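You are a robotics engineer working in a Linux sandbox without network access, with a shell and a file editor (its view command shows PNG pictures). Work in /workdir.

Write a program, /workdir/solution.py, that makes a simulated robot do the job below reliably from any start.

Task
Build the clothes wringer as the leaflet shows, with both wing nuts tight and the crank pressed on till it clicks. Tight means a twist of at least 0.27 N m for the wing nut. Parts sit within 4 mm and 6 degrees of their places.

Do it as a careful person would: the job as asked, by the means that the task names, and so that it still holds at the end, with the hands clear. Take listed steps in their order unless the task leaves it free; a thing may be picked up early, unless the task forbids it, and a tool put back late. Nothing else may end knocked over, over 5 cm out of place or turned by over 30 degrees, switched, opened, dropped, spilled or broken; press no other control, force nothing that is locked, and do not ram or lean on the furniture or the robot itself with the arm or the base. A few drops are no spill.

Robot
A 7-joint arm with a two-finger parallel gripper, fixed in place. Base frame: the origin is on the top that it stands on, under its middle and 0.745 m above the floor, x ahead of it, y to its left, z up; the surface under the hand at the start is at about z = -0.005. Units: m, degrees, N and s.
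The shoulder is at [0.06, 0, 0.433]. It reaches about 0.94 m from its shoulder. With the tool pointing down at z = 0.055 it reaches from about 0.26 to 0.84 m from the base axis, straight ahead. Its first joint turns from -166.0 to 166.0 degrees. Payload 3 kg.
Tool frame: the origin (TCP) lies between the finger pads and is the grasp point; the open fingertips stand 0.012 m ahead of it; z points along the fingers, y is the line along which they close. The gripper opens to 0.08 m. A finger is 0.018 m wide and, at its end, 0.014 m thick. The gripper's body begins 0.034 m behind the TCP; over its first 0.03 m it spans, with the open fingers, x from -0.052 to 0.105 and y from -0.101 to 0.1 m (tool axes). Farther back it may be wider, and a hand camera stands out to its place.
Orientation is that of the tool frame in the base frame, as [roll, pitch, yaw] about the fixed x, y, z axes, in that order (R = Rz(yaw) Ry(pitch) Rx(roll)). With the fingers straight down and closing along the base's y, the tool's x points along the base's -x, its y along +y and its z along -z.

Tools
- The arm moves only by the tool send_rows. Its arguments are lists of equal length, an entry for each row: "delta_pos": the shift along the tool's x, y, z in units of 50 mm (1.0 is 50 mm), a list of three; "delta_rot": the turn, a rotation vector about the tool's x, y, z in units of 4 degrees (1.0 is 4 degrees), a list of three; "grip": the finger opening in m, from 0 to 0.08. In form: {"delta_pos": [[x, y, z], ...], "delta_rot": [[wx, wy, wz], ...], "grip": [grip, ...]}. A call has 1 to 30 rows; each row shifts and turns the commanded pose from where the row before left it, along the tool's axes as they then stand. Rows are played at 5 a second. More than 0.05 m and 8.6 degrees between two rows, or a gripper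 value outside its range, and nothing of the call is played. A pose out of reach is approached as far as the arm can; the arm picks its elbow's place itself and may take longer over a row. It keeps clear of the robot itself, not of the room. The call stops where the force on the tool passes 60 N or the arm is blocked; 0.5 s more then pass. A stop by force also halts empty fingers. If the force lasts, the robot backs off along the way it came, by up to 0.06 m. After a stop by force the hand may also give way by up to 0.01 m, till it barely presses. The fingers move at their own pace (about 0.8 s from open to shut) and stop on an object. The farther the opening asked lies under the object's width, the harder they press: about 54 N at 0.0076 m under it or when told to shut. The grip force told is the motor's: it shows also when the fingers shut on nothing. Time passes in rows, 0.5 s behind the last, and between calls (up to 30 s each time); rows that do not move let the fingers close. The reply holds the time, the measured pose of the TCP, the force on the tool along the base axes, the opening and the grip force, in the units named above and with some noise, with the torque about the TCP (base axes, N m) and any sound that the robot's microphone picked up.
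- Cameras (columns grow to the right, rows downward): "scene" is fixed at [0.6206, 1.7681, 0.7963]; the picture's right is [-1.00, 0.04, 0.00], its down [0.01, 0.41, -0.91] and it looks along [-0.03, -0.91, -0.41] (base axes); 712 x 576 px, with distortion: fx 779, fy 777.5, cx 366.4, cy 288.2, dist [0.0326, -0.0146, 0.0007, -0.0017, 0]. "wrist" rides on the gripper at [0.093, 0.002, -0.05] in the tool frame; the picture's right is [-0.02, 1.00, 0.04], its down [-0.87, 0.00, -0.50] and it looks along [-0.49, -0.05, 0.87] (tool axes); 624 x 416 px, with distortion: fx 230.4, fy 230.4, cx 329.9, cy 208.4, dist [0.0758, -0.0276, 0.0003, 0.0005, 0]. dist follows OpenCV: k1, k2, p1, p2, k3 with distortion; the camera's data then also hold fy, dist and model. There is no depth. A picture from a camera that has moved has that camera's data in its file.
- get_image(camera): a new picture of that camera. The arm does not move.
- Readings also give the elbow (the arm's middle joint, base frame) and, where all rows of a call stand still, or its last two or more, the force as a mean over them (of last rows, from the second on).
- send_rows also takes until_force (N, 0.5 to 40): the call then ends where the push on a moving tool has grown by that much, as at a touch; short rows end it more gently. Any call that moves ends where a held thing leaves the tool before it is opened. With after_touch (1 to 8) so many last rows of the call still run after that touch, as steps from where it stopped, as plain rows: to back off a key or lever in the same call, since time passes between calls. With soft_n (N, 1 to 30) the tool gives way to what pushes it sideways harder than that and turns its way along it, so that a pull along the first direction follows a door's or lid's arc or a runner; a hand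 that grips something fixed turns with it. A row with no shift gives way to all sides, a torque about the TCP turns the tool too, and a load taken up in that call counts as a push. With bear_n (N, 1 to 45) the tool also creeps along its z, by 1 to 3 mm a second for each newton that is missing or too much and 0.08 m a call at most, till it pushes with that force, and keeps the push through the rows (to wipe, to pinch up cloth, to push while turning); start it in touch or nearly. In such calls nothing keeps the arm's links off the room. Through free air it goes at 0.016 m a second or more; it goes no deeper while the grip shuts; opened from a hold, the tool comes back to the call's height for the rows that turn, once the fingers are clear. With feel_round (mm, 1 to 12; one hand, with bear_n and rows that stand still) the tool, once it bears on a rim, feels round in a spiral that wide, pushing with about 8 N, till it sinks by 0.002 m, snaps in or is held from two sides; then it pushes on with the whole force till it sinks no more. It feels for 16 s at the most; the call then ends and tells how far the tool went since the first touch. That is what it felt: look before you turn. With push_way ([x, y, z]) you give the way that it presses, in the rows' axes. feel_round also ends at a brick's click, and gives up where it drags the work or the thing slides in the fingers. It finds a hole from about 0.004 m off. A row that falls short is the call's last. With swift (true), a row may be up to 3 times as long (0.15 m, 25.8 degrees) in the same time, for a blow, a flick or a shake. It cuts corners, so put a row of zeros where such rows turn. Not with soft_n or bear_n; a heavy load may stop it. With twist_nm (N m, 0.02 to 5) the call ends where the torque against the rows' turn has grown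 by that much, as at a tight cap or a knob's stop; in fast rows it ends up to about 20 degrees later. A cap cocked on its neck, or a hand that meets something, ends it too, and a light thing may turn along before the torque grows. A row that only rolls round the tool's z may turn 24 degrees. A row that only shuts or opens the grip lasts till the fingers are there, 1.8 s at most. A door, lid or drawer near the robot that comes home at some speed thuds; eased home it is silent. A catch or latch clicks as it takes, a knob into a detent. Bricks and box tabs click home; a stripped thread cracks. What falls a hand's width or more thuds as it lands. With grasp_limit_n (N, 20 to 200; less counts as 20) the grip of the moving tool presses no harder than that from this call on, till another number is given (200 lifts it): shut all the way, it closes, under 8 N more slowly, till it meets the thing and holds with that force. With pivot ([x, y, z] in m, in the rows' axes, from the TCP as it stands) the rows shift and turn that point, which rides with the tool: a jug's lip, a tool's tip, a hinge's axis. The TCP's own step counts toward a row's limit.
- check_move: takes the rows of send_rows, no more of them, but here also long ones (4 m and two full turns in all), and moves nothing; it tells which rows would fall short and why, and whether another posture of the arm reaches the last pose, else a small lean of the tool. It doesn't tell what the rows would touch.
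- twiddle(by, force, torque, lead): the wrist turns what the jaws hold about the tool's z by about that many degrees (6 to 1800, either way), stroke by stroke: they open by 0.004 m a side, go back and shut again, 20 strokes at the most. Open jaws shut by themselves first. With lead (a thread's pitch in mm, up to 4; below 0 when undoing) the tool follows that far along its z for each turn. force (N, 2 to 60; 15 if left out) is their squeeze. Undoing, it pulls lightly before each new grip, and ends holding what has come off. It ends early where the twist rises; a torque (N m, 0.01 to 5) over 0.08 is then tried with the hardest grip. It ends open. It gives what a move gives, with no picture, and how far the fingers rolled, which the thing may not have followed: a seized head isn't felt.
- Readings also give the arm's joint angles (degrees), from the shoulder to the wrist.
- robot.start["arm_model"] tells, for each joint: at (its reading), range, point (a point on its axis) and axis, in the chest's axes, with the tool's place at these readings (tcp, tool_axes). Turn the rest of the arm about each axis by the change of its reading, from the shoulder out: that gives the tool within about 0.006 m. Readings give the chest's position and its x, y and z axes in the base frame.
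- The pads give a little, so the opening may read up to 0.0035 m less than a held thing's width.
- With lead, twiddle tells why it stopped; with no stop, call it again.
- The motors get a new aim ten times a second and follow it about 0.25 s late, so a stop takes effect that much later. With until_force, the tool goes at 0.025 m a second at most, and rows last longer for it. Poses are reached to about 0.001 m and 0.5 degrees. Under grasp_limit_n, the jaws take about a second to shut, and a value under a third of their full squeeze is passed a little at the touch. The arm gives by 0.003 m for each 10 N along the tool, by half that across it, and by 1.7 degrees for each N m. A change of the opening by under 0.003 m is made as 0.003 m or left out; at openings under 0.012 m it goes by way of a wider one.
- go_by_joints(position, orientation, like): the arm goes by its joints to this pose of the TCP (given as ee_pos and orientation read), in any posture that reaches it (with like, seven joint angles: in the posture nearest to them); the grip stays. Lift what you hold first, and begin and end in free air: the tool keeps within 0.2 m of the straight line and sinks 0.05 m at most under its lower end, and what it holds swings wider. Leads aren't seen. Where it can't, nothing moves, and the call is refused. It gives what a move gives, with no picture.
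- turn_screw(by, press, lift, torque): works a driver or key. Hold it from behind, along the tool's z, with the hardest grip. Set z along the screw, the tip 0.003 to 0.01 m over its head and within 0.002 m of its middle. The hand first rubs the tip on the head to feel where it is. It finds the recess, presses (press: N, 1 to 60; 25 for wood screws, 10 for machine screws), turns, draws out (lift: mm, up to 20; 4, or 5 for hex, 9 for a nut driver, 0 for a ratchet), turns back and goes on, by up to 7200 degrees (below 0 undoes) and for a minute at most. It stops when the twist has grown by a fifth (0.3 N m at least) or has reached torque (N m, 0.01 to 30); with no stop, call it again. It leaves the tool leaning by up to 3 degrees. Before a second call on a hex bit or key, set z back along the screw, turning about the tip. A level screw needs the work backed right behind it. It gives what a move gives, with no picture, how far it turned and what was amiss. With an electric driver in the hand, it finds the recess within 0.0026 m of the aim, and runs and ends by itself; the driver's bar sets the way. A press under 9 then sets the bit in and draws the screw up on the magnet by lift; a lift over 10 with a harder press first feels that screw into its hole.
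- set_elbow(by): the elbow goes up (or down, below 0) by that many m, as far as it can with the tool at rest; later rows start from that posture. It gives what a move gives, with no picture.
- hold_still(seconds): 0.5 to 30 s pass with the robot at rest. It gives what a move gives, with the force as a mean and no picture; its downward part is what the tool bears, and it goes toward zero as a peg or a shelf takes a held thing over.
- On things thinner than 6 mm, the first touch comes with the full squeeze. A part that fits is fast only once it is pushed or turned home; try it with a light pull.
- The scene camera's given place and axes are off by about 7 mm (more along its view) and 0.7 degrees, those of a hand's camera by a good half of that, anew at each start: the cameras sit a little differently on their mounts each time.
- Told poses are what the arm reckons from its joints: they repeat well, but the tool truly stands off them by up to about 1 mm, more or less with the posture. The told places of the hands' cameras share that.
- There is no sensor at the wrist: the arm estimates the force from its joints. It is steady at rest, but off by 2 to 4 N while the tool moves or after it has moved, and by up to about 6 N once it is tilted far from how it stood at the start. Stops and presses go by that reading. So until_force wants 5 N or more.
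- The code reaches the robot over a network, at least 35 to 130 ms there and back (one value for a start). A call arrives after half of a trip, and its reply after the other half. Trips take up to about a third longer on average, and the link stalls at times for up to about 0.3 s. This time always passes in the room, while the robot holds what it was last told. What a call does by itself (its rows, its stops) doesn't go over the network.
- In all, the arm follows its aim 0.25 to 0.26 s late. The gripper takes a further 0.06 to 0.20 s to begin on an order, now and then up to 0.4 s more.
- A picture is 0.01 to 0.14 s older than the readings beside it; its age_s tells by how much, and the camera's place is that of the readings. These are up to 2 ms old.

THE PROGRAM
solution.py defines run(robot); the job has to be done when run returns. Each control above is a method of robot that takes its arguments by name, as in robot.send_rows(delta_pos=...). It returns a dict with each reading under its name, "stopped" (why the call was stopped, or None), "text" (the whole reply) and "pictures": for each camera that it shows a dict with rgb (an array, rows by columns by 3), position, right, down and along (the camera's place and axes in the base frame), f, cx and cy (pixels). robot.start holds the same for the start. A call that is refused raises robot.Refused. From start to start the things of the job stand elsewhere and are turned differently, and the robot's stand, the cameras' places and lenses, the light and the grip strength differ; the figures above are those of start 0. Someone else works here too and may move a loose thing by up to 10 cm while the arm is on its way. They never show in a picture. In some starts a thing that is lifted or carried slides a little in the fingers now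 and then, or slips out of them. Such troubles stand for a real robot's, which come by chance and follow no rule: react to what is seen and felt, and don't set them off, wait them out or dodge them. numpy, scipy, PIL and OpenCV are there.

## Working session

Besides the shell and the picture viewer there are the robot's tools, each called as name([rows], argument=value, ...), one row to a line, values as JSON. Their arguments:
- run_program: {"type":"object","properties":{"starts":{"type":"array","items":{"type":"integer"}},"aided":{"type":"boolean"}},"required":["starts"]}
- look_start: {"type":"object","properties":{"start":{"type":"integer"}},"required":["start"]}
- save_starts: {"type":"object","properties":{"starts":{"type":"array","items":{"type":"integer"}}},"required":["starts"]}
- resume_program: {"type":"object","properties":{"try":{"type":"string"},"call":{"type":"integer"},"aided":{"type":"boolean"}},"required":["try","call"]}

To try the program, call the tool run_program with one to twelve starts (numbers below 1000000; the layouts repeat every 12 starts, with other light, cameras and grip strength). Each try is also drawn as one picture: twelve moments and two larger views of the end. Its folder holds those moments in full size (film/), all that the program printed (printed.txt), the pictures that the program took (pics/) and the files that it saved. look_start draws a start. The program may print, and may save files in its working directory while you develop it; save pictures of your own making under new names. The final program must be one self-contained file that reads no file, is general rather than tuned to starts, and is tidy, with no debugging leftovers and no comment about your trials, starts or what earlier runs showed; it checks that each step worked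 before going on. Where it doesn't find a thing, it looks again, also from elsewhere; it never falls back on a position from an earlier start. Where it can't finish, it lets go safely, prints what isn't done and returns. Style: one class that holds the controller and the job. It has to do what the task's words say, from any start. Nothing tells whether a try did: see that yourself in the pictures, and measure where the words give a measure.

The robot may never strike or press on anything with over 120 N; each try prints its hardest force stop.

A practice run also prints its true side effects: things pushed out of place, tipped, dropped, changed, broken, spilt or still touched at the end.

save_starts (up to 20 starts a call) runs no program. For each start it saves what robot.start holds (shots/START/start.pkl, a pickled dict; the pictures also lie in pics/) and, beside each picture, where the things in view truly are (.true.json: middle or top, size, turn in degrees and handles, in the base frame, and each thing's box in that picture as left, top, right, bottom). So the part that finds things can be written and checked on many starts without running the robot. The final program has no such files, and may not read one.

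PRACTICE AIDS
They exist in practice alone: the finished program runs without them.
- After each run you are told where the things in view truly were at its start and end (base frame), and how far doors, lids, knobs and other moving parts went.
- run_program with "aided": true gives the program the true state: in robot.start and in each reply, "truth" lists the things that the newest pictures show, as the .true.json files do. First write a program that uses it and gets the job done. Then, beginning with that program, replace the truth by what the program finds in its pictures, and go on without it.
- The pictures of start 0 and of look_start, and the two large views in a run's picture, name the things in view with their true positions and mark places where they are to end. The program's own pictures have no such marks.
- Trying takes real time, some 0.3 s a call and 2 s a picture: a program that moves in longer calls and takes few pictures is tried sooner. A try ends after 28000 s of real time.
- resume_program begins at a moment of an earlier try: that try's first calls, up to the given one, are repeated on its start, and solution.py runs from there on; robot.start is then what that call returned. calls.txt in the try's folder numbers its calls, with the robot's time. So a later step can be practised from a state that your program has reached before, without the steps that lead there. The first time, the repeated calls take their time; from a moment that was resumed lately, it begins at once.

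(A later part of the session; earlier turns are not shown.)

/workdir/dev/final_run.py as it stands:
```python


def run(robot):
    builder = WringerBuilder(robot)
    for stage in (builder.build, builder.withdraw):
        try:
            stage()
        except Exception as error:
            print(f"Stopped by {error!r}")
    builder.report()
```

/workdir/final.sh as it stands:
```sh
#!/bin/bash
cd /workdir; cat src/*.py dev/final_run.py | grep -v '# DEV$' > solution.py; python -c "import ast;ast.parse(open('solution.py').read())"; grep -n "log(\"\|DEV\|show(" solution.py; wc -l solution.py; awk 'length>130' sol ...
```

resume_program(try="065_start415", call=273, aided=true)

```text
start 415: the program ran to its end; ended at 678 s after 78 calls; force stops 0; side effects: none; picture: runs/069_start415/film.png
truly, at the start (base frame, m): drip pan middle [0.501, -0.464, 0.017], turned -94.0 degrees; drive roller middle [0.365, -0.639, 0.029], turned 81.0 degrees; top roller middle [0.368, -0.564, 0.029], turned 81.0 degrees; top bar middle [0.279, -0.807, 0.018], turned 40.0 degrees; feed shelf middle [0.526, -0.255, 0.019], turned -98.0 degrees; bearing fork middle [0.251, -0.095, 0.01], turned 174.0 degrees; pressure block middle [0.438, -0.126, 0.019], turned 131.0 degrees; coil spring middle [0.399, 0.035, 0.008], turned -90.0 degrees; cloth guide middle [0.295, -0.139, 0.018], turned 64.0 degrees; steel washer middle [0.491, -0.02, 0.016], turned -113.0 degrees; bearing fork middle [0.33, -0.135, 0.037], turned 111.0 degrees; pressure block middle [0.43, -0.051, 0.019], turned -6.0 degrees; coil spring middle [0.479, 0.057, 0.008], turned -19.0 degrees; cloth guide middle [0.373, 0.013, 0.018], turned -91.0 degrees; steel washer middle [0.562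, -0.031, 0.016], turned 75.0 degrees; wringer crank middle [0.604, -0.245, 0.012], turned 81.0 degrees
truly, at the end (base frame, m): drip pan middle [0.344, -0.367, 0.028], turned -99.0 degrees; drive roller middle [0.345, -0.359, 0.064], turned -9.0 degrees; top roller middle [0.345, -0.367, 0.101], turned -9.0 degrees; top bar middle [0.344, -0.368, 0.156], turned 81.0 degrees; feed shelf middle [0.526, -0.255, 0.019], turned -98.0 degrees; bearing fork middle [0.328, -0.466, 0.077], turned -99.0 degrees; pressure block middle [0.36, -0.269, 0.119], turned 80.0 degrees; coil spring middle [0.328, -0.466, 0.132], turned -132.0 degrees; cloth guide middle [0.295, -0.139, 0.018], turned 64.0 degrees; steel washer middle [0.491, -0.02, 0.016], turned -113.0 degrees; bearing fork middle [0.36, -0.269, 0.077], turned 81.0 degrees; pressure block middle [0.328, -0.466, 0.119], turned 81.0 degrees; coil spring middle [0.36, -0.269, 0.132], turned -33.0 degrees; cloth guide middle [0.373, 0.013, 0.018], turned -91.0 degrees; steel washer middle [0.562, -0.031, 0.016], turned 75.0 degrees; wringer crank middle [0.604, -0.245, 0.012], turned 81.0 degrees
bar True
```

```bash
cd /workdir; ./final.sh; grep -v -E "^  shot|^  play|^travel|^  review" runs/069_start415/log.txt | cut -c1-170; grep "grasp_limit" runs/069_start415/log.txt | cut -c1-130; for d in runs/065_start*; do echo "=== $d"; awk '/^== CHECK/{if(n!="")printf "%s:%d ",n,$5-c; n=$3;c=$5} END{print ""}' $d/log.txt; awk '/^== CHECK/{n=$3} /^(DROPPED|TAKE FAILED|NO PLAN|DRAG|LOST|NO WAY|UNFOLD|EXAMINE|SLID|ASKEW|TAP|FELL)/{printf "%s[%s %s] ",n,$1,$2} END{print ""}' $d/log.txt | cut -c1-500; done
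```

```text
2189 solution.py
0
resumed 9 258 [0.4486, -0.5792, 0.208] [0.4486, -0.5792, 0.208]
== CHECK 9 call 259 real 520 cpu 1 sim 544.8
SEEK bar 4 [(np.float64(0.95), array([-148.1, -135.4,   27.9])), (np.float64(0.95), array([-148.1, -135.4,   27.9]))]
plan bar moves 3 cost 34.9 at [-148.1 -135.4   27.9] up [ 0.  -0.1 -1. ] l3 h269 > l28 h39 drop 0 w53 G[ 0.  0. -6.] 
inspect bar 0.89 (0.6, 0.98, 0.15) moved [-0.4 -0.1  0.1] 1.2 TRUE[-0.5  0.9  0.5] tilt 176
took bar width 53.4 52.6 [-0.5  0.1 -0.1] 58.1
hold bar 0.4 [ 0.  0. -0.] [ 0.1 -0.1 -0.1] [0.62, 0.62] TRUE[-0.6 -0.5  0.4] tilt 152 TRUE[-0.6 -0.5  0.4] tilt 152
plan bar moves 2 cost 20.5 at [ -91.  -181.2   25.4] up [ 0.  -0.7 -0.8] l24 h221 > l29 h187 drop 0 w14 G[ -0.6 -22.9   3.8] 
inspect bar 0.87 (0.67, 0.95, 0.14) moved [ 0.2  0.4 -0.1] 0.2 TRUE[0.4 0.8 0.2] tilt 138
took bar width 14.2 14.4 [ 0.6 -3.8  3.4] 58.0
hold bar 1.8 [-0.  -0.1 -0.2] [-0.4  0.8  0. ] [0.44, 0.47] TRUE[1.1 2.1 1.5] tilt 67 TRUE[1.1 2.1 1.6] tilt 67
plan bar moves 1 cost 5.2 at [ -96.7 -174.1   -0.5] up [0. 0. 1.] l0 h9 > l0 h0 drop 0 w16 G[ 0.   0.  27.8] 
inspect bar 0.85 (0.39, 0.86, 0.17) moved [ 4.7 -1.5  0. ] 0.3 TRUE[-0.4  0.2  0.6] tilt 0
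took bar width 15.7 15.8 [-0.3 -0.7 -0.4] 58.1
hold bar 5.8 [-0.5  0.   5.7] [-0.1  0.  -0. ] [0.22, 0.51] TRUE[ 0.4 -0.3  6.3] tilt 0 TRUE[ 0.9 -0.2  0.6] tilt 0
SLID
REPLAN True True False
hold bar 0.2 [-0.  0. -0.] [-0.1  0.   0. ] [0.51, 0.51] TRUE[ 0.8 -0.1  1. ] tilt 0 TRUE[ 0.8 -0.1  1. ] tilt 0
plan bar moves 1 cost 5.2 at [ -97.4 -178.9   -0.4] up [ 0. -0.  1.] l0 h9 > l0 h0 drop 0 w16 G[ 0.   0.  27.8] 
inspect bar 0.85 (0.63, 0.9, 0.0) moved [-0.2 -0.8  0.1] 0.2 TRUE[-0.2  0.4  0.7] tilt 0
took bar width 15.7 15.8 [-0.4 -0.7  0.6] 57.9
hold bar 0.4 [ 0.  0. -0.] [-0.4  0.  -0.1] [0.51, 0.52] TRUE[-0.4  0.   0.2] tilt 0 TRUE[-0.5 -0.1  0.3] tilt 0
left -0.2 of 27.0 [0. 0. 0.] TRUE[0.4 0.7 0.5] tilt 0
hold bar 0.3 [-0.1  0.   0. ] [-0.4  0.  -0.1] [0.48, 0.49] TRUE[0.1 0.2 0.4] tilt 0 TRUE[0.2 0.1 0.4] tilt 0
follow 1 0.32 0.32 [-0.2  0.4 -0. ] 0.15
seen bar 1 [0.59, 0.59, 0.59] [-0.4  0.2  0.1] 0.3 merit 0.67 seat TRUE[0.6 0.3 0.7] tilt 0
  play 2 {'grasp_limit_n': 200} at [-147.9 -134.6   33.8] err [0.  0.4 0.4] 0.24 [-1.2, 1.3, 1.5] open 0.0526 q [-30.0, 61.0, -24.
  play 2 {'grasp_limit_n': 200} at [-102.9 -168.7   42.1] err [2.5 0.4 4.3] 0.79 [1.8, 3.3, 6.9] open 0.0144 q [-37.0, 61.0, -20.0
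  play 2 {'grasp_limit_n': 200} at [ -97.8 -178.2   26.9] err [-0.6 -0.4 -0.3] 0.26 [-0.9, 0.4, 0.5] open 0.0158 q [-45.0, 58.0, -
  play 2 {'grasp_limit_n': 200} at [ -98.7 -178.3   28. ] err [-0.9 -0.9  0.4] 0.11 [-1.6, 1.2, 1.9] open 0.0158 q [-45.0, 58.0, -
=== runs/065_start402
0:21 1:20 2:22 3:19 4:19 5:18 6:35 7:17 8:19 9:37 10:18 11:21 12:115 13:153 14:25 15:18 16:21 17:56 
9[SLID ] 13[EXAMINE nut] 17[SLID ] 
=== runs/065_start412
0:25 1:20 2:21 3:22 4:20 5:18 6:20 7:17 8:19 9:36 10:18 11:21 12:135 13:135 14:25 15:38 16:20 17:35 
0[SLID ] 3[SLID ] 13[DROPPED nut] 15[DROPPED guide] 
=== runs/065_start413
0:48 1:20 2:21 3:19 4:19 5:18 6:20 7:17 8:38 9:42 10:18 11:23 12:100 13:127 14:23 15:18 16:29 17:39 
8[DROPPED spring] 9[SLID ] 9[DROPPED bar] 11[SLID ] 13[EXAMINE nut] 
=== runs/065_start415
0:20 1:20 2:76 3:19 4:19 5:18 6:20 7:17 8:20 
2[EXAMINE fork] 9[DROPPED bar] 9[NO PLAN] 9[DRAG bar] 9[EXAMINE bar] 9[NO PLAN] 9[DRAG bar] 9[EXAMINE bar] 9[NO PLAN] 9[DRAG bar] 9[EXAMINE bar] 9[NO PLAN] 9[DRAG bar] 9[EXAMINE bar] 9[NO PLAN] 9[DRAG bar] 9[TAKE FAILED] 9[EXAMINE bar] 9[TAKE FAILED] 9[EXAMINE bar] 9[TAKE FAILED] 9[EXAMINE bar] 9[TAKE FAILED] 9[EXAMINE bar] 
=== runs/065_start416
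0:21 1:19 2:31 3:37 4:19 5:18 6:20 7:36 8:19 9:20 10:19 11:20 12:124 13:144 14:23 15:19 16:18 17:36 
3[SLID ] 7[DROPPED spring] 13[EXAMINE nut] 
=== runs/065_start417
0:21 1:22 2:22 3:19 4:19 5:19 6:20 7:19 8:31 9:36 10:19 11:21 12:141 13:140 14:24 15:18 16:20 17:41 
1[SLID ] 8[LOST spring] 
=== runs/065_start418
0:21 1:20 2:21 3:19 4:19 5:19 6:20 7:17 8:19 9:21 10:18 11:20 12:161 13:136 14:23 15:19 16:18 17:57 
12[EXAMINE nut] 12[EXAMINE nut] 12[LOST guide] 
=== runs/065_start419
0:22 1:19 2:31 3:19 4:19 5:18 6:45 7:17 8:19 9:44 10:18 11:20 12:144 13:131 14:63 15:24 16:20 17:54 
6[EXAMINE block] 9[ASKEW bar] 12[TAKE FAILED] 12[EXAMINE nut] 12[LOST nut] 14[DROPPED shelf] 
=== runs/065_start420
0:21 1:19 2:24 3:20 4:19 5:18 6:44 7:17 8:19 9:44 10:18 11:20 12:124 13:152 14:23 15:18 16:21 17:96 
2[SLID ] 6[SLID ] 9[ASKEW bar] 13[EXAMINE nut] 17[DROPPED crank] 17[EXAMINE crank] 
=== runs/065_start421
0:22 1:20 2:22 3:19 4:22 5:18 6:20 7:17 8:19 9:70 10:18 11:20 12:110 13:133 14:23 15:24 16:19 17:53 
4[SLID ] 9[SLID ] 9[SLID ] 9[DROPPED bar] 13[DROPPED nut] 
=== runs/065_start422
0:20 1:20 2:74 3:22 4:19 5:21 6:20 7:17 8:19 9:44 10:18 11:20 12:120 13:135 14:24 15:18 16:21 17:59 
2[EXAMINE fork] 3[SLID ] 5[SLID ] 9[ASKEW bar] 13[EXAMINE nut] 13[LOST guide] 17[EXAMINE crank] 
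=== runs/065_start423
0:21 1:20 2:22 3:41 4:19 5:19 6:38 7:17 8:19 9:181 
3[SLID ] 3[SLID ] 6[DROPPED block] 9[LOST bar] 9[SLID ] 9[DROPPED bar] 9[EXAMINE bar] 9[NO PLAN] 9[DRAG bar] 9[EXAMINE bar] 9[NO PLAN] 9[DRAG bar] 9[EXAMINE bar] 9[NO PLAN] 9[DRAG bar] 9[EXAMINE bar] 9[NO PLAN] 9[DRAG bar] 9[EXAMINE bar] 9[NO PLAN] 9[DRAG bar] 9[EXAMINE bar] 9[NO PLAN] 
```

```bash
cd /workdir && ./final.sh && cp solution.py bak/solution_070.py && diff bak/solution_064.py solution.py; awk 'length>120' solution.py | wc -l
```

```text
2189 solution.py
0
339c339
<         "bar": (1, "brown", bar_shape(), [upright, (EY, 360), (unit([0, 0.61, 0.79]), 360)]),
---
>         "bar": (1, "brown", bar_shape(), [upright, (EY, 360), (unit([0, 0.66, 0.75]), 360), (EZ, 180)]),
442a443
>             add((x, 0, 5.7), EY, EZ, 55.2, [9, 11.5], steep[:1] + steep[3:], 2 + abs(x) / 25, fits=False)
1513c1514,1516
<         if kind.large:
---
>         if T[2, 2] < 0.99:
>             tilts = [(EX, 13)] if kind.name == "bar" and T[2, 2] < -0.5 else []
>         elif kind.large:
1520c1523
<             for tipped in [P @ turn(axis, side * tilt) for axis, tilt in tilts for side in SIDES if T[2, 2] > 0.99]:
---
>             for tipped in [P @ turn(axis, side * tilt) for axis, tilt in tilts for side in SIDES]:
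0
```

run_program(starts=[425,426,427,428,429,430,431,432,433,434,435,436], aided=false)

```text
start 425: the program ran to its end; ended at 1255 s after 682 calls; force stops 0; side effects: none; picture: runs/070_start425/film.png
truly, at the start (base frame, m): drip pan middle [0.746, 0.126, 0.016], turned -56.0 degrees; drive roller middle [0.788, -0.122, 0.028], turned -52.0 degrees; top roller middle [0.734, -0.067, 0.028], turned 128.0 degrees; top bar middle [0.805, -0.209, 0.027], turned 47.0 degrees; feed shelf middle [0.618, 0.288, 0.017], turned 144.0 degrees; bearing fork middle [0.497, 0.283, 0.035], turned 16.0 degrees; pressure block middle [0.405, 0.2, 0.018], turned 76.0 degrees; coil spring middle [0.305, 0.45, 0.007], turned 22.0 degrees; cloth guide middle [0.498, 0.374, 0.017], turned 35.0 degrees; steel washer middle [0.418, 0.404, 0.015], turned 113.0 degrees; bearing fork middle [0.417, 0.319, 0.035], turned -66.0 degrees; pressure block middle [0.576, 0.386, 0.018], turned 170.0 degrees; coil spring middle [0.333, 0.408, 0.007], turned -94.0 degrees; cloth guide middle [0.332, 0.23, 0.017], turned 146.0 degrees; steel washer middle [0.474, 0.453, 0.015], turned -47.0 degrees; wringer crank middle [0.595, 0.225, 0.015], turned 151.0 degrees
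truly, at the end (base frame, m): drip pan middle [0.572, 0.049, 0.027], turned 128.0 degrees; drive roller middle [0.566, 0.055, 0.064], turned 38.0 degrees; top roller middle [0.572, 0.048, 0.101], turned -142.0 degrees; top bar middle [0.572, 0.048, 0.157], turned 128.0 degrees; feed shelf middle [0.612, 0.08, 0.074], turned 128.0 degrees; bearing fork middle [0.508, 0.129, 0.077], turned 128.0 degrees; pressure block middle [0.634, -0.031, 0.119], turned 128.0 degrees; coil spring middle [0.509, 0.129, 0.132], turned -8.0 degrees; cloth guide middle [0.571, 0.132, 0.089], turned 33.0 degrees; steel washer middle [0.617, -0.043, 0.155], turned -164.0 degrees; pressure block middle [0.508, 0.129, 0.119], turned 128.0 degrees; coil spring middle [0.635, -0.031, 0.132], turned -152.0 degrees; cloth guide middle [0.653, 0.029, 0.089], turned 149.0 degrees; steel washer middle [0.525, 0.141, 0.155], turned 33.0 degrees; wringer crank middle [0.477, 0.166, 0.046], turned -141.0 degrees; wing nut middle [0.618, -0.044, 0.167], turned 26.0 degrees
The wringer is built: both wing nuts are tight and the crank has clicked on.

start 426: the program ran to its end; ended at 1300 s after 655 calls; force stops 0; side effects: none; picture: runs/070_start426/film.png
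truly, at the start (base frame, m): drip pan middle [0.614, 0.277, 0.019], turned -30.0 degrees; drive roller middle [0.741, 0.07, 0.032], turned -33.0 degrees; top roller middle [0.671, 0.105, 0.032], turned -33.0 degrees; top bar middle [0.821, -0.039, 0.029], turned -105.0 degrees; feed shelf middle [0.421, 0.393, 0.021], turned -32.0 degrees; bearing fork middle [0.272, 0.286, 0.039], turned 98.0 degrees; pressure block middle [0.331, 0.556, 0.016], turned 180.0 degrees; coil spring middle [0.127, 0.451, 0.009], turned 1.0 degrees; cloth guide middle [0.205, 0.344, 0.02], turned 125.0 degrees; steel washer middle [0.203, 0.466, 0.018], turned -11.0 degrees; bearing fork middle [0.3, 0.332, 0.039], turned 71.0 degrees; pressure block middle [0.204, 0.238, 0.021], turned -110.0 degrees; coil spring middle [0.067, 0.343, 0.009], turned 157.0 degrees; cloth guide middle [0.29, 0.478, 0.02], turned 31.0 degrees; steel washer middle [0.241, 0.529, 0.018], turned 147.0 degrees; wringer crank middle [0.178, 0.544, 0.013], turned -173.0 degrees
truly, at the end (base frame, m): drip pan middle [0.471, 0.167, 0.031], turned -34.0 degrees; drive roller middle [0.464, 0.171, 0.069], turned 56.0 degrees; top roller middle [0.471, 0.167, 0.108], turned -124.0 degrees; top bar middle [0.471, 0.167, 0.166], turned -33.0 degrees; feed shelf middle [0.5, 0.211, 0.079], turned -33.0 degrees; bearing fork middle [0.559, 0.108, 0.082], turned 147.0 degrees; pressure block middle [0.383, 0.225, 0.126], turned 147.0 degrees; coil spring middle [0.383, 0.225, 0.14], turned -42.0 degrees; cloth guide middle [0.443, 0.25, 0.095], turned 125.0 degrees; steel washer middle [0.547, 0.09, 0.164], turned -101.0 degrees; bearing fork middle [0.383, 0.225, 0.082], turned 146.0 degrees; pressure block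 middle [0.559, 0.108, 0.126], turned 146.0 degrees; coil spring middle [0.56, 0.108, 0.14], turned 81.0 degrees; cloth guide middle [0.557, 0.174, 0.095], turned 3.0 degrees; steel washer middle [0.394, 0.243, 0.164], turned 128.0 degrees; wringer crank middle [0.341, 0.253, 0.051], turned 55.0 degrees
The wringer is built: both wing nuts are tight and the crank has clicked on.

start 427: the program ran to its end; ended at 1566 s after 785 calls; force stops 0; side effects: none; picture: runs/070_start427/film.png
truly, at the start (base frame, m): drip pan middle [0.501, -0.464, 0.017], turned -94.0 degrees; drive roller middle [0.365, -0.639, 0.029], turned 81.0 degrees; top roller middle [0.368, -0.564, 0.029], turned 81.0 degrees; top bar middle [0.279, -0.807, 0.018], turned 40.0 degrees; feed shelf middle [0.526, -0.255, 0.019], turned -98.0 degrees; bearing fork middle [0.246, -0.091, 0.01], turned -47.0 degrees; pressure block middle [0.438, -0.126, 0.019], turned 131.0 degrees; coil spring middle [0.399, 0.035, 0.008], turned -90.0 degrees; cloth guide middle [0.295, -0.139, 0.018], turned 64.0 degrees; steel washer middle [0.491, -0.02, 0.016], turned -113.0 degrees; bearing fork middle [0.33, -0.135, 0.037], turned 111.0 degrees; pressure block middle [0.43, -0.051, 0.019], turned -6.0 degrees; coil spring middle [0.479, 0.057, 0.008], turned -19.0 degrees; cloth guide middle [0.373, 0.013, 0.018], turned -91.0 degrees; steel washer middle [0.562, -0.031, 0.016], turned 75.0 degrees; wringer crank middle [0.604, -0.245, 0.012], turned 79.0 degrees
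truly, at the end (base frame, m): drip pan middle [0.344, -0.368, 0.029], turned -99.0 degrees; drive roller middle [0.345, -0.36, 0.065], turned -9.0 degrees; top roller middle [0.343, -0.368, 0.101], turned -9.0 degrees; top bar middle [0.344, -0.368, 0.156], turned -99.0 degrees; feed shelf middle [0.394, -0.375, 0.074], turned -100.0 degrees; bearing fork middle [0.327, -0.466, 0.077], turned -99.0 degrees; pressure block middle [0.359, -0.269, 0.119], turned 81.0 degrees; coil spring middle [0.36, -0.269, 0.132], turned -100.0 degrees; cloth guide middle [0.383, -0.439, 0.089], turned 19.0 degrees; steel washer middle [0.308, -0.462, 0.155], turned 156.0 degrees; bearing fork middle [0.359, -0.269, 0.077], turned 81.0 degrees; pressure block middle [0.328, -0.466, 0.119], turned 81.0 degrees; coil spring middle [0.328, -0.466, 0.132], turned 148.0 degrees; cloth guide middle [0.404, -0.312, 0.089], turned -103.0 degrees; steel washer middle [0.38, -0.272, 0.155], turned 45.0 degrees; wringer crank middle [0.366, -0.221, 0.047], turned 171.0 degrees
The wringer is built: both wing nuts are tight and the crank has clicked on.

start 428: the program ran to its end; ended at 2665 s after 1405 calls; force stops 0; side effects: none; picture: runs/070_start428/film.png
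truly, at the start (base frame, m): drip pan middle [0.71, 0.178, 0.014], turned 134.0 degrees; drive roller middle [0.755, -0.067, 0.026], turned 130.0 degrees; top roller middle [0.699, -0.015, 0.026], turned 130.0 degrees; top bar middle [0.901, -0.091, 0.022], turned 25.0 degrees; feed shelf middle [0.587, 0.323, 0.015], turned 129.0 degrees; bearing fork middle [0.284, 0.328, 0.033], turned -8.0 degrees; pressure block middle [0.322, 0.22, 0.015], turned -176.0 degrees; coil spring middle [0.327, 0.418, 0.014], turned -29.0 degrees; cloth guide middle [0.567, 0.42, 0.005], turned 69.0 degrees; steel washer middle [0.364, 0.445, 0.012], turned 130.0 degrees; bearing fork middle [0.383, 0.259, 0.033], turned 106.0 degrees; pressure block middle [0.444, 0.339, 0.015], turned 156.0 degrees; coil spring middle [0.266, 0.469, 0.004], turned 166.0 degrees; cloth guide middle [0.432, 0.444, 0.015], turned -35.0 degrees; steel washer middle [0.417, 0.493, 0.012], turned -40.0 degrees; wringer crank middle [0.506, 0.298, 0.035], turned 130.0 degrees
truly, at the end (base frame, m): drip pan middle [0.549, 0.082, 0.025], turned 129.0 degrees; drive roller middle [0.544, 0.087, 0.061], turned 39.0 degrees; top roller middle [0.551, 0.08, 0.098], turned -140.0 degrees; top bar middle [0.555, 0.085, 0.154], turned 133.0 degrees; feed shelf middle [0.588, 0.114, 0.071], turned 129.0 degrees; bearing fork middle [0.484, 0.16, 0.074], turned 129.0 degrees; pressure block middle [0.613, 0.003, 0.116], turned 129.0 degrees; cloth guide middle [0.546, 0.165, 0.087], turned 62.0 degrees; steel washer middle [0.603, 0.008, 0.153], turned -126.0 degrees; bearing fork middle [0.613, 0.003, 0.074], turned -51.0 degrees; pressure block middle [0.484, 0.16, 0.116], turned 129.0 degrees; coil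 spring middle [0.484, 0.161, 0.129], turned 139.0 degrees; cloth guide middle [0.636, 0.076, 0.087], turned -99.0 degrees; steel washer middle [0.501, 0.173, 0.153], turned -132.0 degrees; wringer crank middle [0.432, 0.207, 0.03], turned 43.0 degrees; wing nut middle [0.5, 0.173, 0.165], turned -73.0 degrees
Not done: still to be fitted are crank

start 429: the program ran to its end; ended at 1311 s after 656 calls; force stops 0; side effects: none; picture: runs/070_start429/film.png
truly, at the start (base frame, m): drip pan middle [0.636, 0.405, 0.02], turned -33.0 degrees; drive roller middle [0.759, 0.176, 0.033], turned -33.0 degrees; top roller middle [0.688, 0.21, 0.033], turned 147.0 degrees; top bar middle [0.877, 0.068, 0.024], turned -69.0 degrees; feed shelf middle [0.446, 0.498, 0.022], turned -36.0 degrees; bearing fork middle [0.279, 0.471, 0.04], turned 154.0 degrees; pressure block middle [0.335, 0.427, 0.022], turned -93.0 degrees; coil spring middle [0.151, 0.484, 0.02], turned 63.0 degrees; cloth guide middle [0.355, 0.654, 0.011], turned 150.0 degrees; steel washer middle [0.211, 0.56, 0.019], turned 147.0 degrees; bearing fork middle [0.121, 0.403, 0.04], turned -83.0 degrees; pressure block middle [0.227, 0.365, 0.022], turned -29.0 degrees; coil spring middle [0.163, 0.513, 0.02], turned -41.0 degrees; cloth guide middle [0.293, 0.365, 0.021], turned -175.0 degrees; steel washer middle [0.248, 0.624, 0.019], turned 169.0 degrees; wringer crank middle [0.398, 0.459, 0.042], turned 147.0 degrees
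truly, at the end (base frame, m): drip pan middle [0.488, 0.27, 0.032], turned -33.0 degrees; drive roller middle [0.482, 0.273, 0.07], turned 57.0 degrees; top roller middle [0.489, 0.267, 0.108], turned -123.0 degrees; top bar middle [0.488, 0.269, 0.166], turned 148.0 degrees; feed shelf middle [0.517, 0.314, 0.08], turned -33.0 degrees; bearing fork middle [0.4, 0.325, 0.083], turned -33.0 degrees; pressure block middle [0.4, 0.325, 0.127], turned -33.0 degrees; coil spring middle [0.4, 0.325, 0.14], turned -131.0 degrees; cloth guide middle [0.575, 0.277, 0.096], turned 14.0 degrees; steel washer middle [0.565, 0.194, 0.165], turned 69.0 degrees; bearing fork middle [0.577, 0.212, 0.083], turned -33.0 degrees; pressure block middle [0.577, 0.212, 0.127], turned -33.0 degrees; coil spring middle [0.577, 0.212, 0.14], turned -73.0 degrees; cloth guide middle [0.459, 0.35, 0.096], turned 150.0 degrees; steel washer middle [0.41, 0.343, 0.165], turned -100.0 degrees; wringer crank middle [0.358, 0.352, 0.051], turned 56.0 degrees
The wringer is built: both wing nuts are tight and the crank has clicked on.

start 430: the program ran to its end; ended at 1239 s after 645 calls; force stops 0; side effects: none; picture: runs/070_start430/film.png
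truly, at the start (base frame, m): drip pan middle [0.685, 0.152, 0.014], turned -45.0 degrees; drive roller middle [0.748, -0.071, 0.026], turned -47.0 degrees; top roller middle [0.69, -0.021, 0.026], turned -47.0 degrees; top bar middle [0.833, -0.202, 0.019], turned 167.0 degrees; feed shelf middle [0.54, 0.324, 0.015], turned -47.0 degrees; bearing fork middle [0.465, 0.44, 0.033], turned 76.0 degrees; pressure block middle [0.37, 0.404, 0.015], turned -70.0 degrees; coil spring middle [0.148, 0.377, 0.004], turned 17.0 degrees; cloth guide middle [0.423, 0.387, 0.014], turned 53.0 degrees; steel washer middle [0.324, 0.424, 0.012], turned -55.0 degrees; bearing fork middle [0.211, 0.285, 0.033], turned -50.0 degrees; pressure block middle [0.317, 0.301, 0.015], turned -151.0 degrees; coil spring middle [0.243, 0.468, 0.004], turned -148.0 degrees; cloth guide middle [0.402, 0.321, 0.014], turned 97.0 degrees; steel washer middle [0.38, 0.473, 0.012], turned 153.0 degrees; wringer crank middle [0.487, 0.253, 0.012], turned 60.0 degrees
truly, at the end (base frame, m): drip pan middle [0.518, 0.082, 0.025], turned -47.0 degrees; drive roller middle [0.511, 0.088, 0.062], turned 43.0 degrees; top roller middle [0.518, 0.083, 0.099], turned 43.0 degrees; top bar middle [0.517, 0.084, 0.155], turned -47.0 degrees; feed shelf middle [0.555, 0.118, 0.072], turned -47.0 degrees; bearing fork middle [0.448, 0.158, 0.075], turned -47.0 degrees; pressure block middle [0.448, 0.158, 0.117], turned 133.0 degrees; coil spring middle [0.586, 0.009, 0.13], turned -25.0 degrees; cloth guide middle [0.599, 0.07, 0.087], turned 57.0 degrees; steel washer middle [0.571, -0.006, 0.154], turned -150.0 degrees; bearing fork middle [0.586, 0.008, 0.075], turned -47.0 degrees; pressure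 block middle [0.586, 0.008, 0.117], turned 133.0 degrees; coil spring middle [0.448, 0.158, 0.13], turned -171.0 degrees; cloth guide middle [0.51, 0.166, 0.087], turned 113.0 degrees; steel washer middle [0.463, 0.172, 0.154], turned -115.0 degrees; wringer crank middle [0.414, 0.193, 0.044], turned -137.0 degrees
The wringer is built: both wing nuts are tight and the crank has clicked on.

start 431: the program ran to its end; ended at 1444 s after 787 calls; force stops 0; side effects: none; picture: runs/070_start431/film.png
truly, at the start (base frame, m): drip pan middle [0.691, 0.351, 0.017], turned -18.0 degrees; drive roller middle [0.796, 0.12, 0.029], turned -35.0 degrees; top roller middle [0.728, 0.155, 0.029], turned -35.0 degrees; top bar middle [0.887, 0.004, 0.022], turned -133.0 degrees; feed shelf middle [0.504, 0.447, 0.019], turned -40.0 degrees; bearing fork middle [0.322, 0.477, 0.037], turned 162.0 degrees; pressure block middle [0.2, 0.31, 0.013], turned -89.0 degrees; coil spring middle [0.223, 0.502, 0.008], turned 11.0 degrees; cloth guide middle [0.337, 0.313, 0.018], turned 137.0 degrees; steel washer middle [0.285, 0.513, 0.016], turned 156.0 degrees; bearing fork middle [0.358, 0.402, 0.037], turned -73.0 degrees; pressure block middle [0.45, 0.576, 0.01], turned -88.0 degrees; coil spring middle [0.187, 0.523, 0.008], turned -81.0 degrees; cloth guide middle [0.388, 0.449, 0.018], turned 70.0 degrees; steel washer middle [0.324, 0.578, 0.016], turned 151.0 degrees; wringer crank middle [0.556, 0.485, 0.013], turned -28.0 degrees
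truly, at the end (base frame, m): drip pan middle [0.537, 0.22, 0.028], turned 145.0 degrees; drive roller middle [0.53, 0.224, 0.065], turned 55.0 degrees; top roller middle [0.539, 0.219, 0.102], turned 55.0 degrees; top bar middle [0.537, 0.22, 0.159], turned 145.0 degrees; feed shelf middle [0.566, 0.262, 0.075], turned -35.0 degrees; bearing fork middle [0.454, 0.278, 0.078], turned -35.0 degrees; pressure block middle [0.62, 0.162, 0.12], turned 145.0 degrees; coil spring middle [0.621, 0.162, 0.134], turned -84.0 degrees; cloth guide middle [0.62, 0.225, 0.091], turned 80.0 degrees; steel washer middle [0.608, 0.145, 0.157], turned 62.0 degrees; bearing fork middle [0.621, 0.161, 0.078], turned -35.0 degrees; pressure block middle [0.454, 0.277, 0.12], turned 145.0 degrees; coil spring middle [0.454, 0.278, 0.134], turned -20.0 degrees; cloth guide middle [0.512, 0.3, 0.091], turned 66.0 degrees; steel washer middle [0.465, 0.295, 0.157], turned -121.0 degrees; wringer crank middle [0.413, 0.305, 0.047], turned -124.0 degrees
The wringer is built: both wing nuts are tight and the crank has clicked on.

start 432: the program ran to its end; ended at 1540 s after 766 calls; force stops 0; side effects: none; picture: runs/070_start432/film.png
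truly, at the start (base frame, m): drip pan middle [0.707, 0.144, 0.015], turned 120.0 degrees; drive roller middle [0.678, -0.04, 0.027], turned -55.0 degrees; top roller middle [0.73, -0.097, 0.027], turned -55.0 degrees; top bar middle [0.868, -0.185, 0.017], turned 43.0 degrees; feed shelf middle [0.58, 0.323, 0.016], turned -60.0 degrees; bearing fork middle [0.291, 0.291, 0.035], turned -57.0 degrees; pressure block middle [0.301, 0.206, 0.011], turned 29.0 degrees; coil spring middle [0.249, 0.446, 0.005], turned 77.0 degrees; cloth guide middle [0.535, 0.442, 0.016], turned 93.0 degrees; steel washer middle [0.375, 0.459, 0.014], turned -73.0 degrees; bearing fork middle [0.237, 0.334, 0.035], turned -123.0 degrees; pressure block middle [0.353, 0.33, 0.017], turned 44.0 degrees; coil spring middle [0.303, 0.425, 0.015], turned -110.0 degrees; cloth guide middle [0.415, 0.338, 0.016], turned 105.0 degrees; steel washer middle [0.439, 0.496, 0.014], turned -51.0 degrees; wringer crank middle [0.538, 0.262, 0.014], turned -54.0 degrees
truly, at the end (base frame, m): drip pan middle [0.519, 0.088, 0.026], turned 124.0 degrees; drive roller middle [0.515, 0.095, 0.064], turned 35.0 degrees; top roller middle [0.52, 0.088, 0.102], turned 35.0 degrees; top bar middle [0.519, 0.089, 0.158], turned 125.0 degrees; feed shelf middle [0.562, 0.119, 0.074], turned -55.0 degrees; bearing fork middle [0.461, 0.173, 0.077], turned 125.0 degrees; pressure block middle [0.578, 0.003, 0.12], turned -55.0 degrees; coil spring middle [0.461, 0.173, 0.133], turned 47.0 degrees; cloth guide middle [0.6, 0.064, 0.09], turned 144.0 degrees; steel washer middle [0.56, -0.008, 0.157], turned -167.0 degrees; bearing fork middle [0.579, 0.003, 0.077], turned 125.0 degrees; pressure block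 middle [0.46, 0.173, 0.12], turned -55.0 degrees; cloth guide middle [0.523, 0.173, 0.09], turned 102.0 degrees; steel washer middle [0.477, 0.185, 0.157], turned -145.0 degrees; wringer crank middle [0.432, 0.214, 0.046], turned 35.0 degrees; wing nut middle [0.56, -0.008, 0.169], turned 127.0 degrees
The wringer is built: both wing nuts are tight and the crank has clicked on.

start 433: the program ran to its end; ended at 1255 s after 645 calls; force stops 0; side effects: none; picture: runs/070_start433/film.png
truly, at the start (base frame, m): drip pan middle [0.791, 0.096, 0.017], turned 123.0 degrees; drive roller middle [0.809, -0.142, 0.029], turned -49.0 degrees; top roller middle [0.753, -0.093, 0.029], turned -49.0 degrees; top bar middle [0.884, -0.198, 0.028], turned -148.0 degrees; feed shelf middle [0.609, 0.25, 0.019], turned -68.0 degrees; bearing fork middle [0.351, 0.233, 0.036], turned -90.0 degrees; pressure block middle [0.437, 0.164, 0.019], turned 44.0 degrees; coil spring middle [0.346, 0.379, 0.008], turned 106.0 degrees; cloth guide middle [0.483, 0.279, 0.018], turned 167.0 degrees; steel washer middle [0.41, 0.352, 0.016], turned 131.0 degrees; bearing fork middle [0.57, 0.385, 0.027], turned 77.0 degrees; pressure block middle [0.46, 0.231, 0.019], turned 0.0 degrees; coil spring middle [0.326, 0.418, 0.008], turned 64.0 degrees; cloth guide middle [0.641, 0.314, 0.007], turned -54.0 degrees; steel washer middle [0.461, 0.402, 0.016], turned -35.0 degrees; wringer crank middle [0.566, 0.184, 0.016], turned 18.0 degrees
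truly, at the end (base frame, m): drip pan middle [0.586, 0.012, 0.028], turned -48.0 degrees; drive roller middle [0.581, 0.019, 0.064], turned 41.0 degrees; top roller middle [0.585, 0.013, 0.101], turned 41.0 degrees; top bar middle [0.586, 0.014, 0.156], turned -49.0 degrees; feed shelf middle [0.623, 0.047, 0.074], turned -49.0 degrees; bearing fork middle [0.651, -0.062, 0.077], turned -49.0 degrees; pressure block middle [0.652, -0.062, 0.119], turned 131.0 degrees; coil spring middle [0.652, -0.062, 0.131], turned 121.0 degrees; cloth guide middle [0.581, 0.095, 0.089], turned 178.0 degrees; steel washer middle [0.636, -0.076, 0.155], turned 25.0 degrees; bearing fork middle [0.519, 0.088, 0.077], turned 131.0 degrees; pressure block middle [0.52, 0.088, 0.119], turned -49.0 degrees; coil spring middle [0.519, 0.088, 0.131], turned 49.0 degrees; cloth guide middle [0.666, -0.002, 0.089], turned -10.0 degrees; steel washer middle [0.535, 0.102, 0.155], turned 60.0 degrees; wringer crank middle [0.488, 0.124, 0.047], turned -138.0 degrees
The wringer is built: both wing nuts are tight and the crank has clicked on.

start 434: the program ran to its end; ended at 1390 s after 723 calls; force stops 0; side effects: none; picture: runs/070_start434/film.png
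truly, at the start (base frame, m): drip pan middle [0.697, 0.041, 0.012], turned -57.0 degrees; drive roller middle [0.723, -0.204, 0.024], turned -57.0 degrees; top roller middle [0.673, -0.144, 0.024], turned -57.0 degrees; top bar middle [0.781, -0.35, 0.012], turned 33.0 degrees; feed shelf middle [0.583, 0.218, 0.013], turned -57.0 degrees; bearing fork middle [0.453, 0.283, 0.032], turned 17.0 degrees; pressure block middle [0.392, 0.217, 0.014], turned 90.0 degrees; coil spring middle [0.342, 0.333, 0.012], turned -67.0 degrees; cloth guide middle [0.44, 0.184, 0.013], turned -38.0 degrees; steel washer middle [0.383, 0.368, 0.01], turned -39.0 degrees; bearing fork middle [0.218, 0.208, 0.003], turned 79.0 degrees; pressure block middle [0.308, 0.199, 0.014], turned 63.0 degrees; coil spring middle [0.283, 0.316, 0.012], turned -168.0 degrees; cloth guide middle [0.532, 0.359, 0.013], turned -2.0 degrees; steel washer middle [0.45, 0.412, 0.01], turned 147.0 degrees; wringer crank middle [0.633, 0.269, 0.006], turned 112.0 degrees
truly, at the end (base frame, m): drip pan middle [0.518, -0.01, 0.023], turned -57.0 degrees; drive roller middle [0.512, -0.002, 0.061], turned 33.0 degrees; top roller middle [0.518, -0.011, 0.099], turned -147.0 degrees; top bar middle [0.517, -0.009, 0.157], turned 123.0 degrees; feed shelf middle [0.562, 0.02, 0.071], turned -57.0 degrees; bearing fork middle [0.46, 0.078, 0.074], turned 123.0 degrees; pressure block middle [0.46, 0.078, 0.117], turned 123.0 degrees; coil spring middle [0.461, 0.078, 0.131], turned -86.0 degrees; cloth guide middle [0.597, -0.037, 0.087], turned -53.0 degrees; steel washer middle [0.555, -0.108, 0.155], turned -124.0 degrees; bearing fork middle [0.573, -0.097, 0.074], turned -57.0 degrees; pressure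 block middle [0.573, -0.096, 0.117], turned 123.0 degrees; cloth guide middle [0.525, 0.077, 0.087], turned 12.0 degrees; steel washer middle [0.478, 0.09, 0.155], turned 57.0 degrees; wringer crank middle [0.432, 0.121, 0.043], turned -147.0 degrees; wing nut middle [0.478, 0.09, 0.167], turned -81.0 degrees
The wringer is built: both wing nuts are tight and the crank has clicked on.

start 435: the program ran to its end; ended at 1419 s after 741 calls; force stops 0; side effects: none; picture: runs/070_start435/film.png
truly, at the start (base frame, m): drip pan middle [0.624, 0.22, 0.011], turned -44.0 degrees; drive roller middle [0.71, -0.005, 0.024], turned 137.0 degrees; top roller middle [0.647, 0.04, 0.024], turned 137.0 degrees; top bar middle [0.867, -0.047, 0.015], turned -124.0 degrees; feed shelf middle [0.469, 0.383, 0.013], turned -32.0 degrees; bearing fork middle [0.328, 0.324, 0.031], turned 83.0 degrees; pressure block middle [0.227, 0.255, 0.013], turned 176.0 degrees; coil spring middle [0.179, 0.469, 0.001], turned -172.0 degrees; cloth guide middle [0.151, 0.296, 0.012], turned -6.0 degrees; steel washer middle [0.24, 0.461, 0.01], turned -51.0 degrees; bearing fork middle [0.303, 0.265, 0.031], turned -58.0 degrees; pressure block middle [0.369, 0.376, 0.013], turned 48.0 degrees; coil spring middle [0.131, 0.454, 0.001], turned 1.0 degrees; cloth guide middle [0.166, 0.341, 0.012], turned 123.0 degrees; steel washer middle [0.297, 0.52, 0.01], turned -59.0 degrees; wringer crank middle [0.464, 0.293, 0.01], turned 54.0 degrees
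truly, at the end (base frame, m): drip pan middle [0.461, 0.132, 0.023], turned -43.0 degrees; drive roller middle [0.455, 0.137, 0.06], turned 47.0 degrees; top roller middle [0.462, 0.132, 0.098], turned 47.0 degrees; top bar middle [0.461, 0.132, 0.156], turned -43.0 degrees; feed shelf middle [0.497, 0.171, 0.07], turned -43.0 degrees; bearing fork middle [0.385, 0.203, 0.074], turned -43.0 degrees; pressure block middle [0.537, 0.061, 0.117], turned 137.0 degrees; coil spring middle [0.384, 0.204, 0.13], turned 152.0 degrees; cloth guide middle [0.448, 0.217, 0.086], turned -32.0 degrees; steel washer middle [0.522, 0.046, 0.154], turned -156.0 degrees; bearing fork middle [0.537, 0.061, 0.074], turned 137.0 degrees; pressure block middle [0.385, 0.204, 0.117], turned -43.0 degrees; coil spring middle [0.538, 0.062, 0.13], turned -26.0 degrees; cloth guide middle [0.546, 0.124, 0.086], turned 50.0 degrees; steel washer middle [0.399, 0.219, 0.154], turned -92.0 degrees; wringer crank middle [0.349, 0.237, 0.042], turned -133.0 degrees
The wringer is built: both wing nuts are tight and the crank has clicked on.

start 436: the program ran to its end; ended at 1446 s after 724 calls; force stops 0; side effects: none; picture: runs/070_start436/film.png
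truly, at the start (base frame, m): drip pan middle [0.624, 0.358, 0.011], turned -34.0 degrees; drive roller middle [0.744, 0.156, 0.024], turned -35.0 degrees; top roller middle [0.673, 0.193, 0.024], turned -35.0 degrees; top bar middle [0.866, 0.081, 0.017], turned 63.0 degrees; feed shelf middle [0.424, 0.504, 0.013], turned 148.0 degrees; bearing fork middle [0.19, 0.342, 0.032], turned -45.0 degrees; pressure block middle [0.314, 0.453, 0.013], turned 85.0 degrees; coil spring middle [0.126, 0.531, 0.001], turned 87.0 degrees; cloth guide middle [0.328, 0.509, 0.012], turned 125.0 degrees; steel washer middle [0.203, 0.573, 0.01], turned 146.0 degrees; bearing fork middle [0.201, 0.417, 0.032], turned 38.0 degrees; pressure block middle [0.374, 0.608, 0.013], turned -74.0 degrees; coil spring middle [0.174, 0.527, 0.011], turned -114.0 degrees; cloth guide middle [0.241, 0.392, 0.012], turned 71.0 degrees; steel washer middle [0.249, 0.641, 0.01], turned 143.0 degrees; wringer crank middle [0.388, 0.459, 0.034], turned 145.0 degrees
truly, at the end (base frame, m): drip pan middle [0.472, 0.262, 0.023], turned -35.0 degrees; drive roller middle [0.465, 0.266, 0.062], turned 55.0 degrees; top roller middle [0.473, 0.261, 0.101], turned 55.0 degrees; top bar middle [0.472, 0.261, 0.16], turned -35.0 degrees; feed shelf middle [0.503, 0.306, 0.072], turned 145.0 degrees; bearing fork middle [0.559, 0.201, 0.076], turned -35.0 degrees; pressure block middle [0.559, 0.2, 0.12], turned -35.0 degrees; cloth guide middle [0.56, 0.267, 0.089], turned 109.0 degrees; steel washer middle [0.547, 0.182, 0.159], turned 67.0 degrees; bearing fork middle [0.383, 0.323, 0.076], turned 145.0 degrees; pressure block middle [0.383, 0.323, 0.12], turned 145.0 degrees; coil spring middle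 [0.383, 0.323, 0.134], turned 57.0 degrees; cloth guide middle [0.446, 0.347, 0.089], turned 63.0 degrees; steel washer middle [0.396, 0.341, 0.159], turned -119.0 degrees; wringer crank middle [0.342, 0.352, 0.043], turned -116.0 degrees; wing nut middle [0.547, 0.182, 0.171], turned -84.0 degrees
The wringer is built: both wing nuts are tight and the crank has clicked on.
```

```bash
cd /workdir && ls && cmp solution.py bak/solution_070.py && echo same && ls runs | tail -20 && ls runs/070_start428 && cat runs/070_start428/printed.txt | tail -30
```

```text
bak
dev
final.sh
mk.sh
pics
runs
shots
solution.py
src
start0
v
same
065_start420
065_start421
065_start422
065_start423
067_start423
068_start423
069_start415
070_start425
070_start426
070_start427
070_start428
070_start429
070_start430
070_start431
070_start432
070_start433
070_start434
070_start435
070_start436
x
calls.txt
film
film.png
pics
printed.txt
solution.py
Not done: still to be fitted are crank
```

View /workdir/runs/070_start428/film.png

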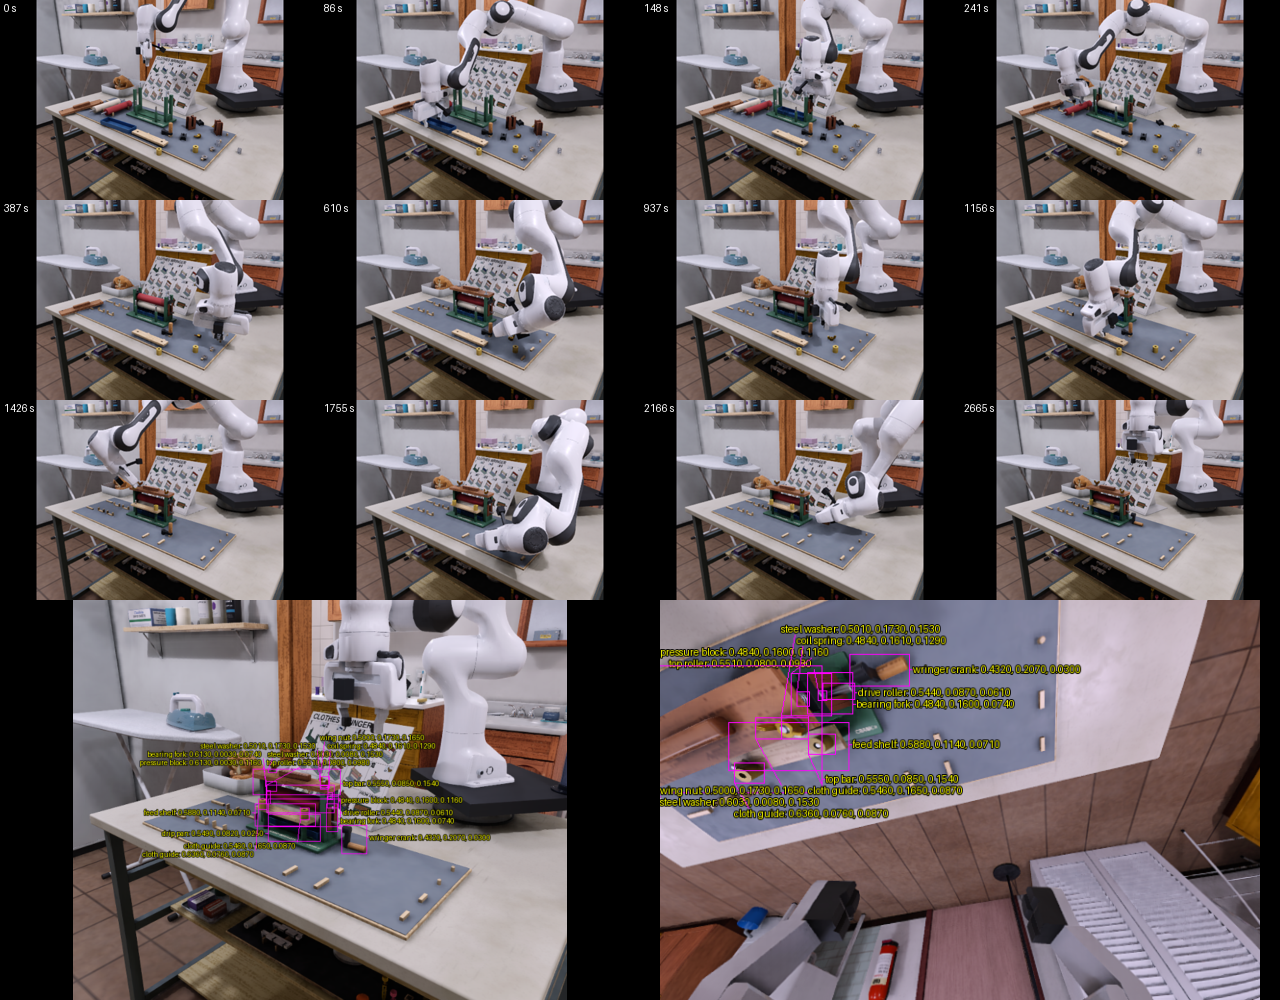

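```bash
cd /workdir && ls runs/070_start428/film runs/070_start428/pics | head -80; ls runs/070_start428/pics | wc -l; head -5 runs/070_start428/calls.txt; wc -l src/*.py; cat mk.sh final.sh; for d in runs/070_start*; do echo $d $(grep -c hold_still $d/calls.txt) $(wc -l < $d/calls.txt); done
```

```text
runs/070_start428/film:
00_0s.png
01_86s.png
02_148s.png
03_241s.png
04_387s.png
05_610s.png
06_937s.png
07_1156s.png
08_1426s.png
09_1755s.png
10_2166s.png
11_2665s.png

runs/070_start428/pics:
000_scene.json
000_scene.png
000_wrist.json
000_wrist.png
002_wrist.json
002_wrist.png
005_wrist.json
005_wrist.png
007_wrist.json
007_wrist.png
010_wrist.json
010_wrist.png
012_wrist.json
012_wrist.png
015_wrist.json
015_wrist.png
017_wrist.json
017_wrist.png
020_wrist.json
020_wrist.png
022_wrist.json
022_wrist.png
025_wrist.json
025_wrist.png
027_wrist.json
027_wrist.png
029_wrist.json
029_wrist.png
032_wrist.json
032_wrist.png
034_wrist.json
034_wrist.png
037_wrist.json
037_wrist.png
039_wrist.json
039_wrist.png
051_wrist.json
051_wrist.png
056_wrist.json
056_wrist.png
060_wrist.json
060_wrist.png
063_wrist.json
063_wrist.png
065_wrist.json
065_wrist.png
075_wrist.json
075_wrist.png
083_wrist.json
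083_wrist.png
086_wrist.json
086_wrist.png
088_wrist.json
088_wrist.png
1000_wrist.json
1000_wrist.png
1009_wrist.json
1009_wrist.png
100_wrist.json
100_wrist.png
1011_wrist.json
1011_wrist.png
1013_wrist.json
1013_wrist.png
1015_wrist.json
600
1 4.9 s send_rows
2 5.0 s get_image
3 9.6 s send_rows
4 9.7 s get_image
5 11.9 s send_rows
   199 src/a_geom.py
   128 src/b_shapes.py
   196 src/b_tkinds.py
   235 src/c_vision.py
   111 src/d_find.py
   164 src/e_arm.py
   357 src/f_see.py
   350 src/g_plan.py
   486 src/h_act.py
  2226 total
#!/bin/bash
# mk.sh [run file] [resume state]
cd /workdir; cat src/*.py dev/devlib.py dev/${1:-run_main}.py > solution.py; [ -n "$2" ] && ls /workdir/runs/$2/states/$(printf %04d $3).pkl > dev/resume.txt; python -c "import ast;ast.parse(open('solution.py').read())"
#!/bin/bash
cd /workdir; cat src/*.py dev/final_run.py | grep -v '# DEV$' > solution.py; python -c "import ast;ast.parse(open('solution.py').read())"; grep -n "log(\"\|DEV\|show(" solution.py; wc -l solution.py; awk 'length>130' solution.py | wc -l
runs/070_start425 0 682
runs/070_start426 0 655
runs/070_start427 4 785
runs/070_start428 3 1405
runs/070_start429 1 656
runs/070_start430 0 645
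runs/070_start431 2 787
runs/070_start432 2 766
runs/070_start433 1 645
runs/070_start434 1 723
runs/070_start435 0 741
runs/070_start436 3 724
```

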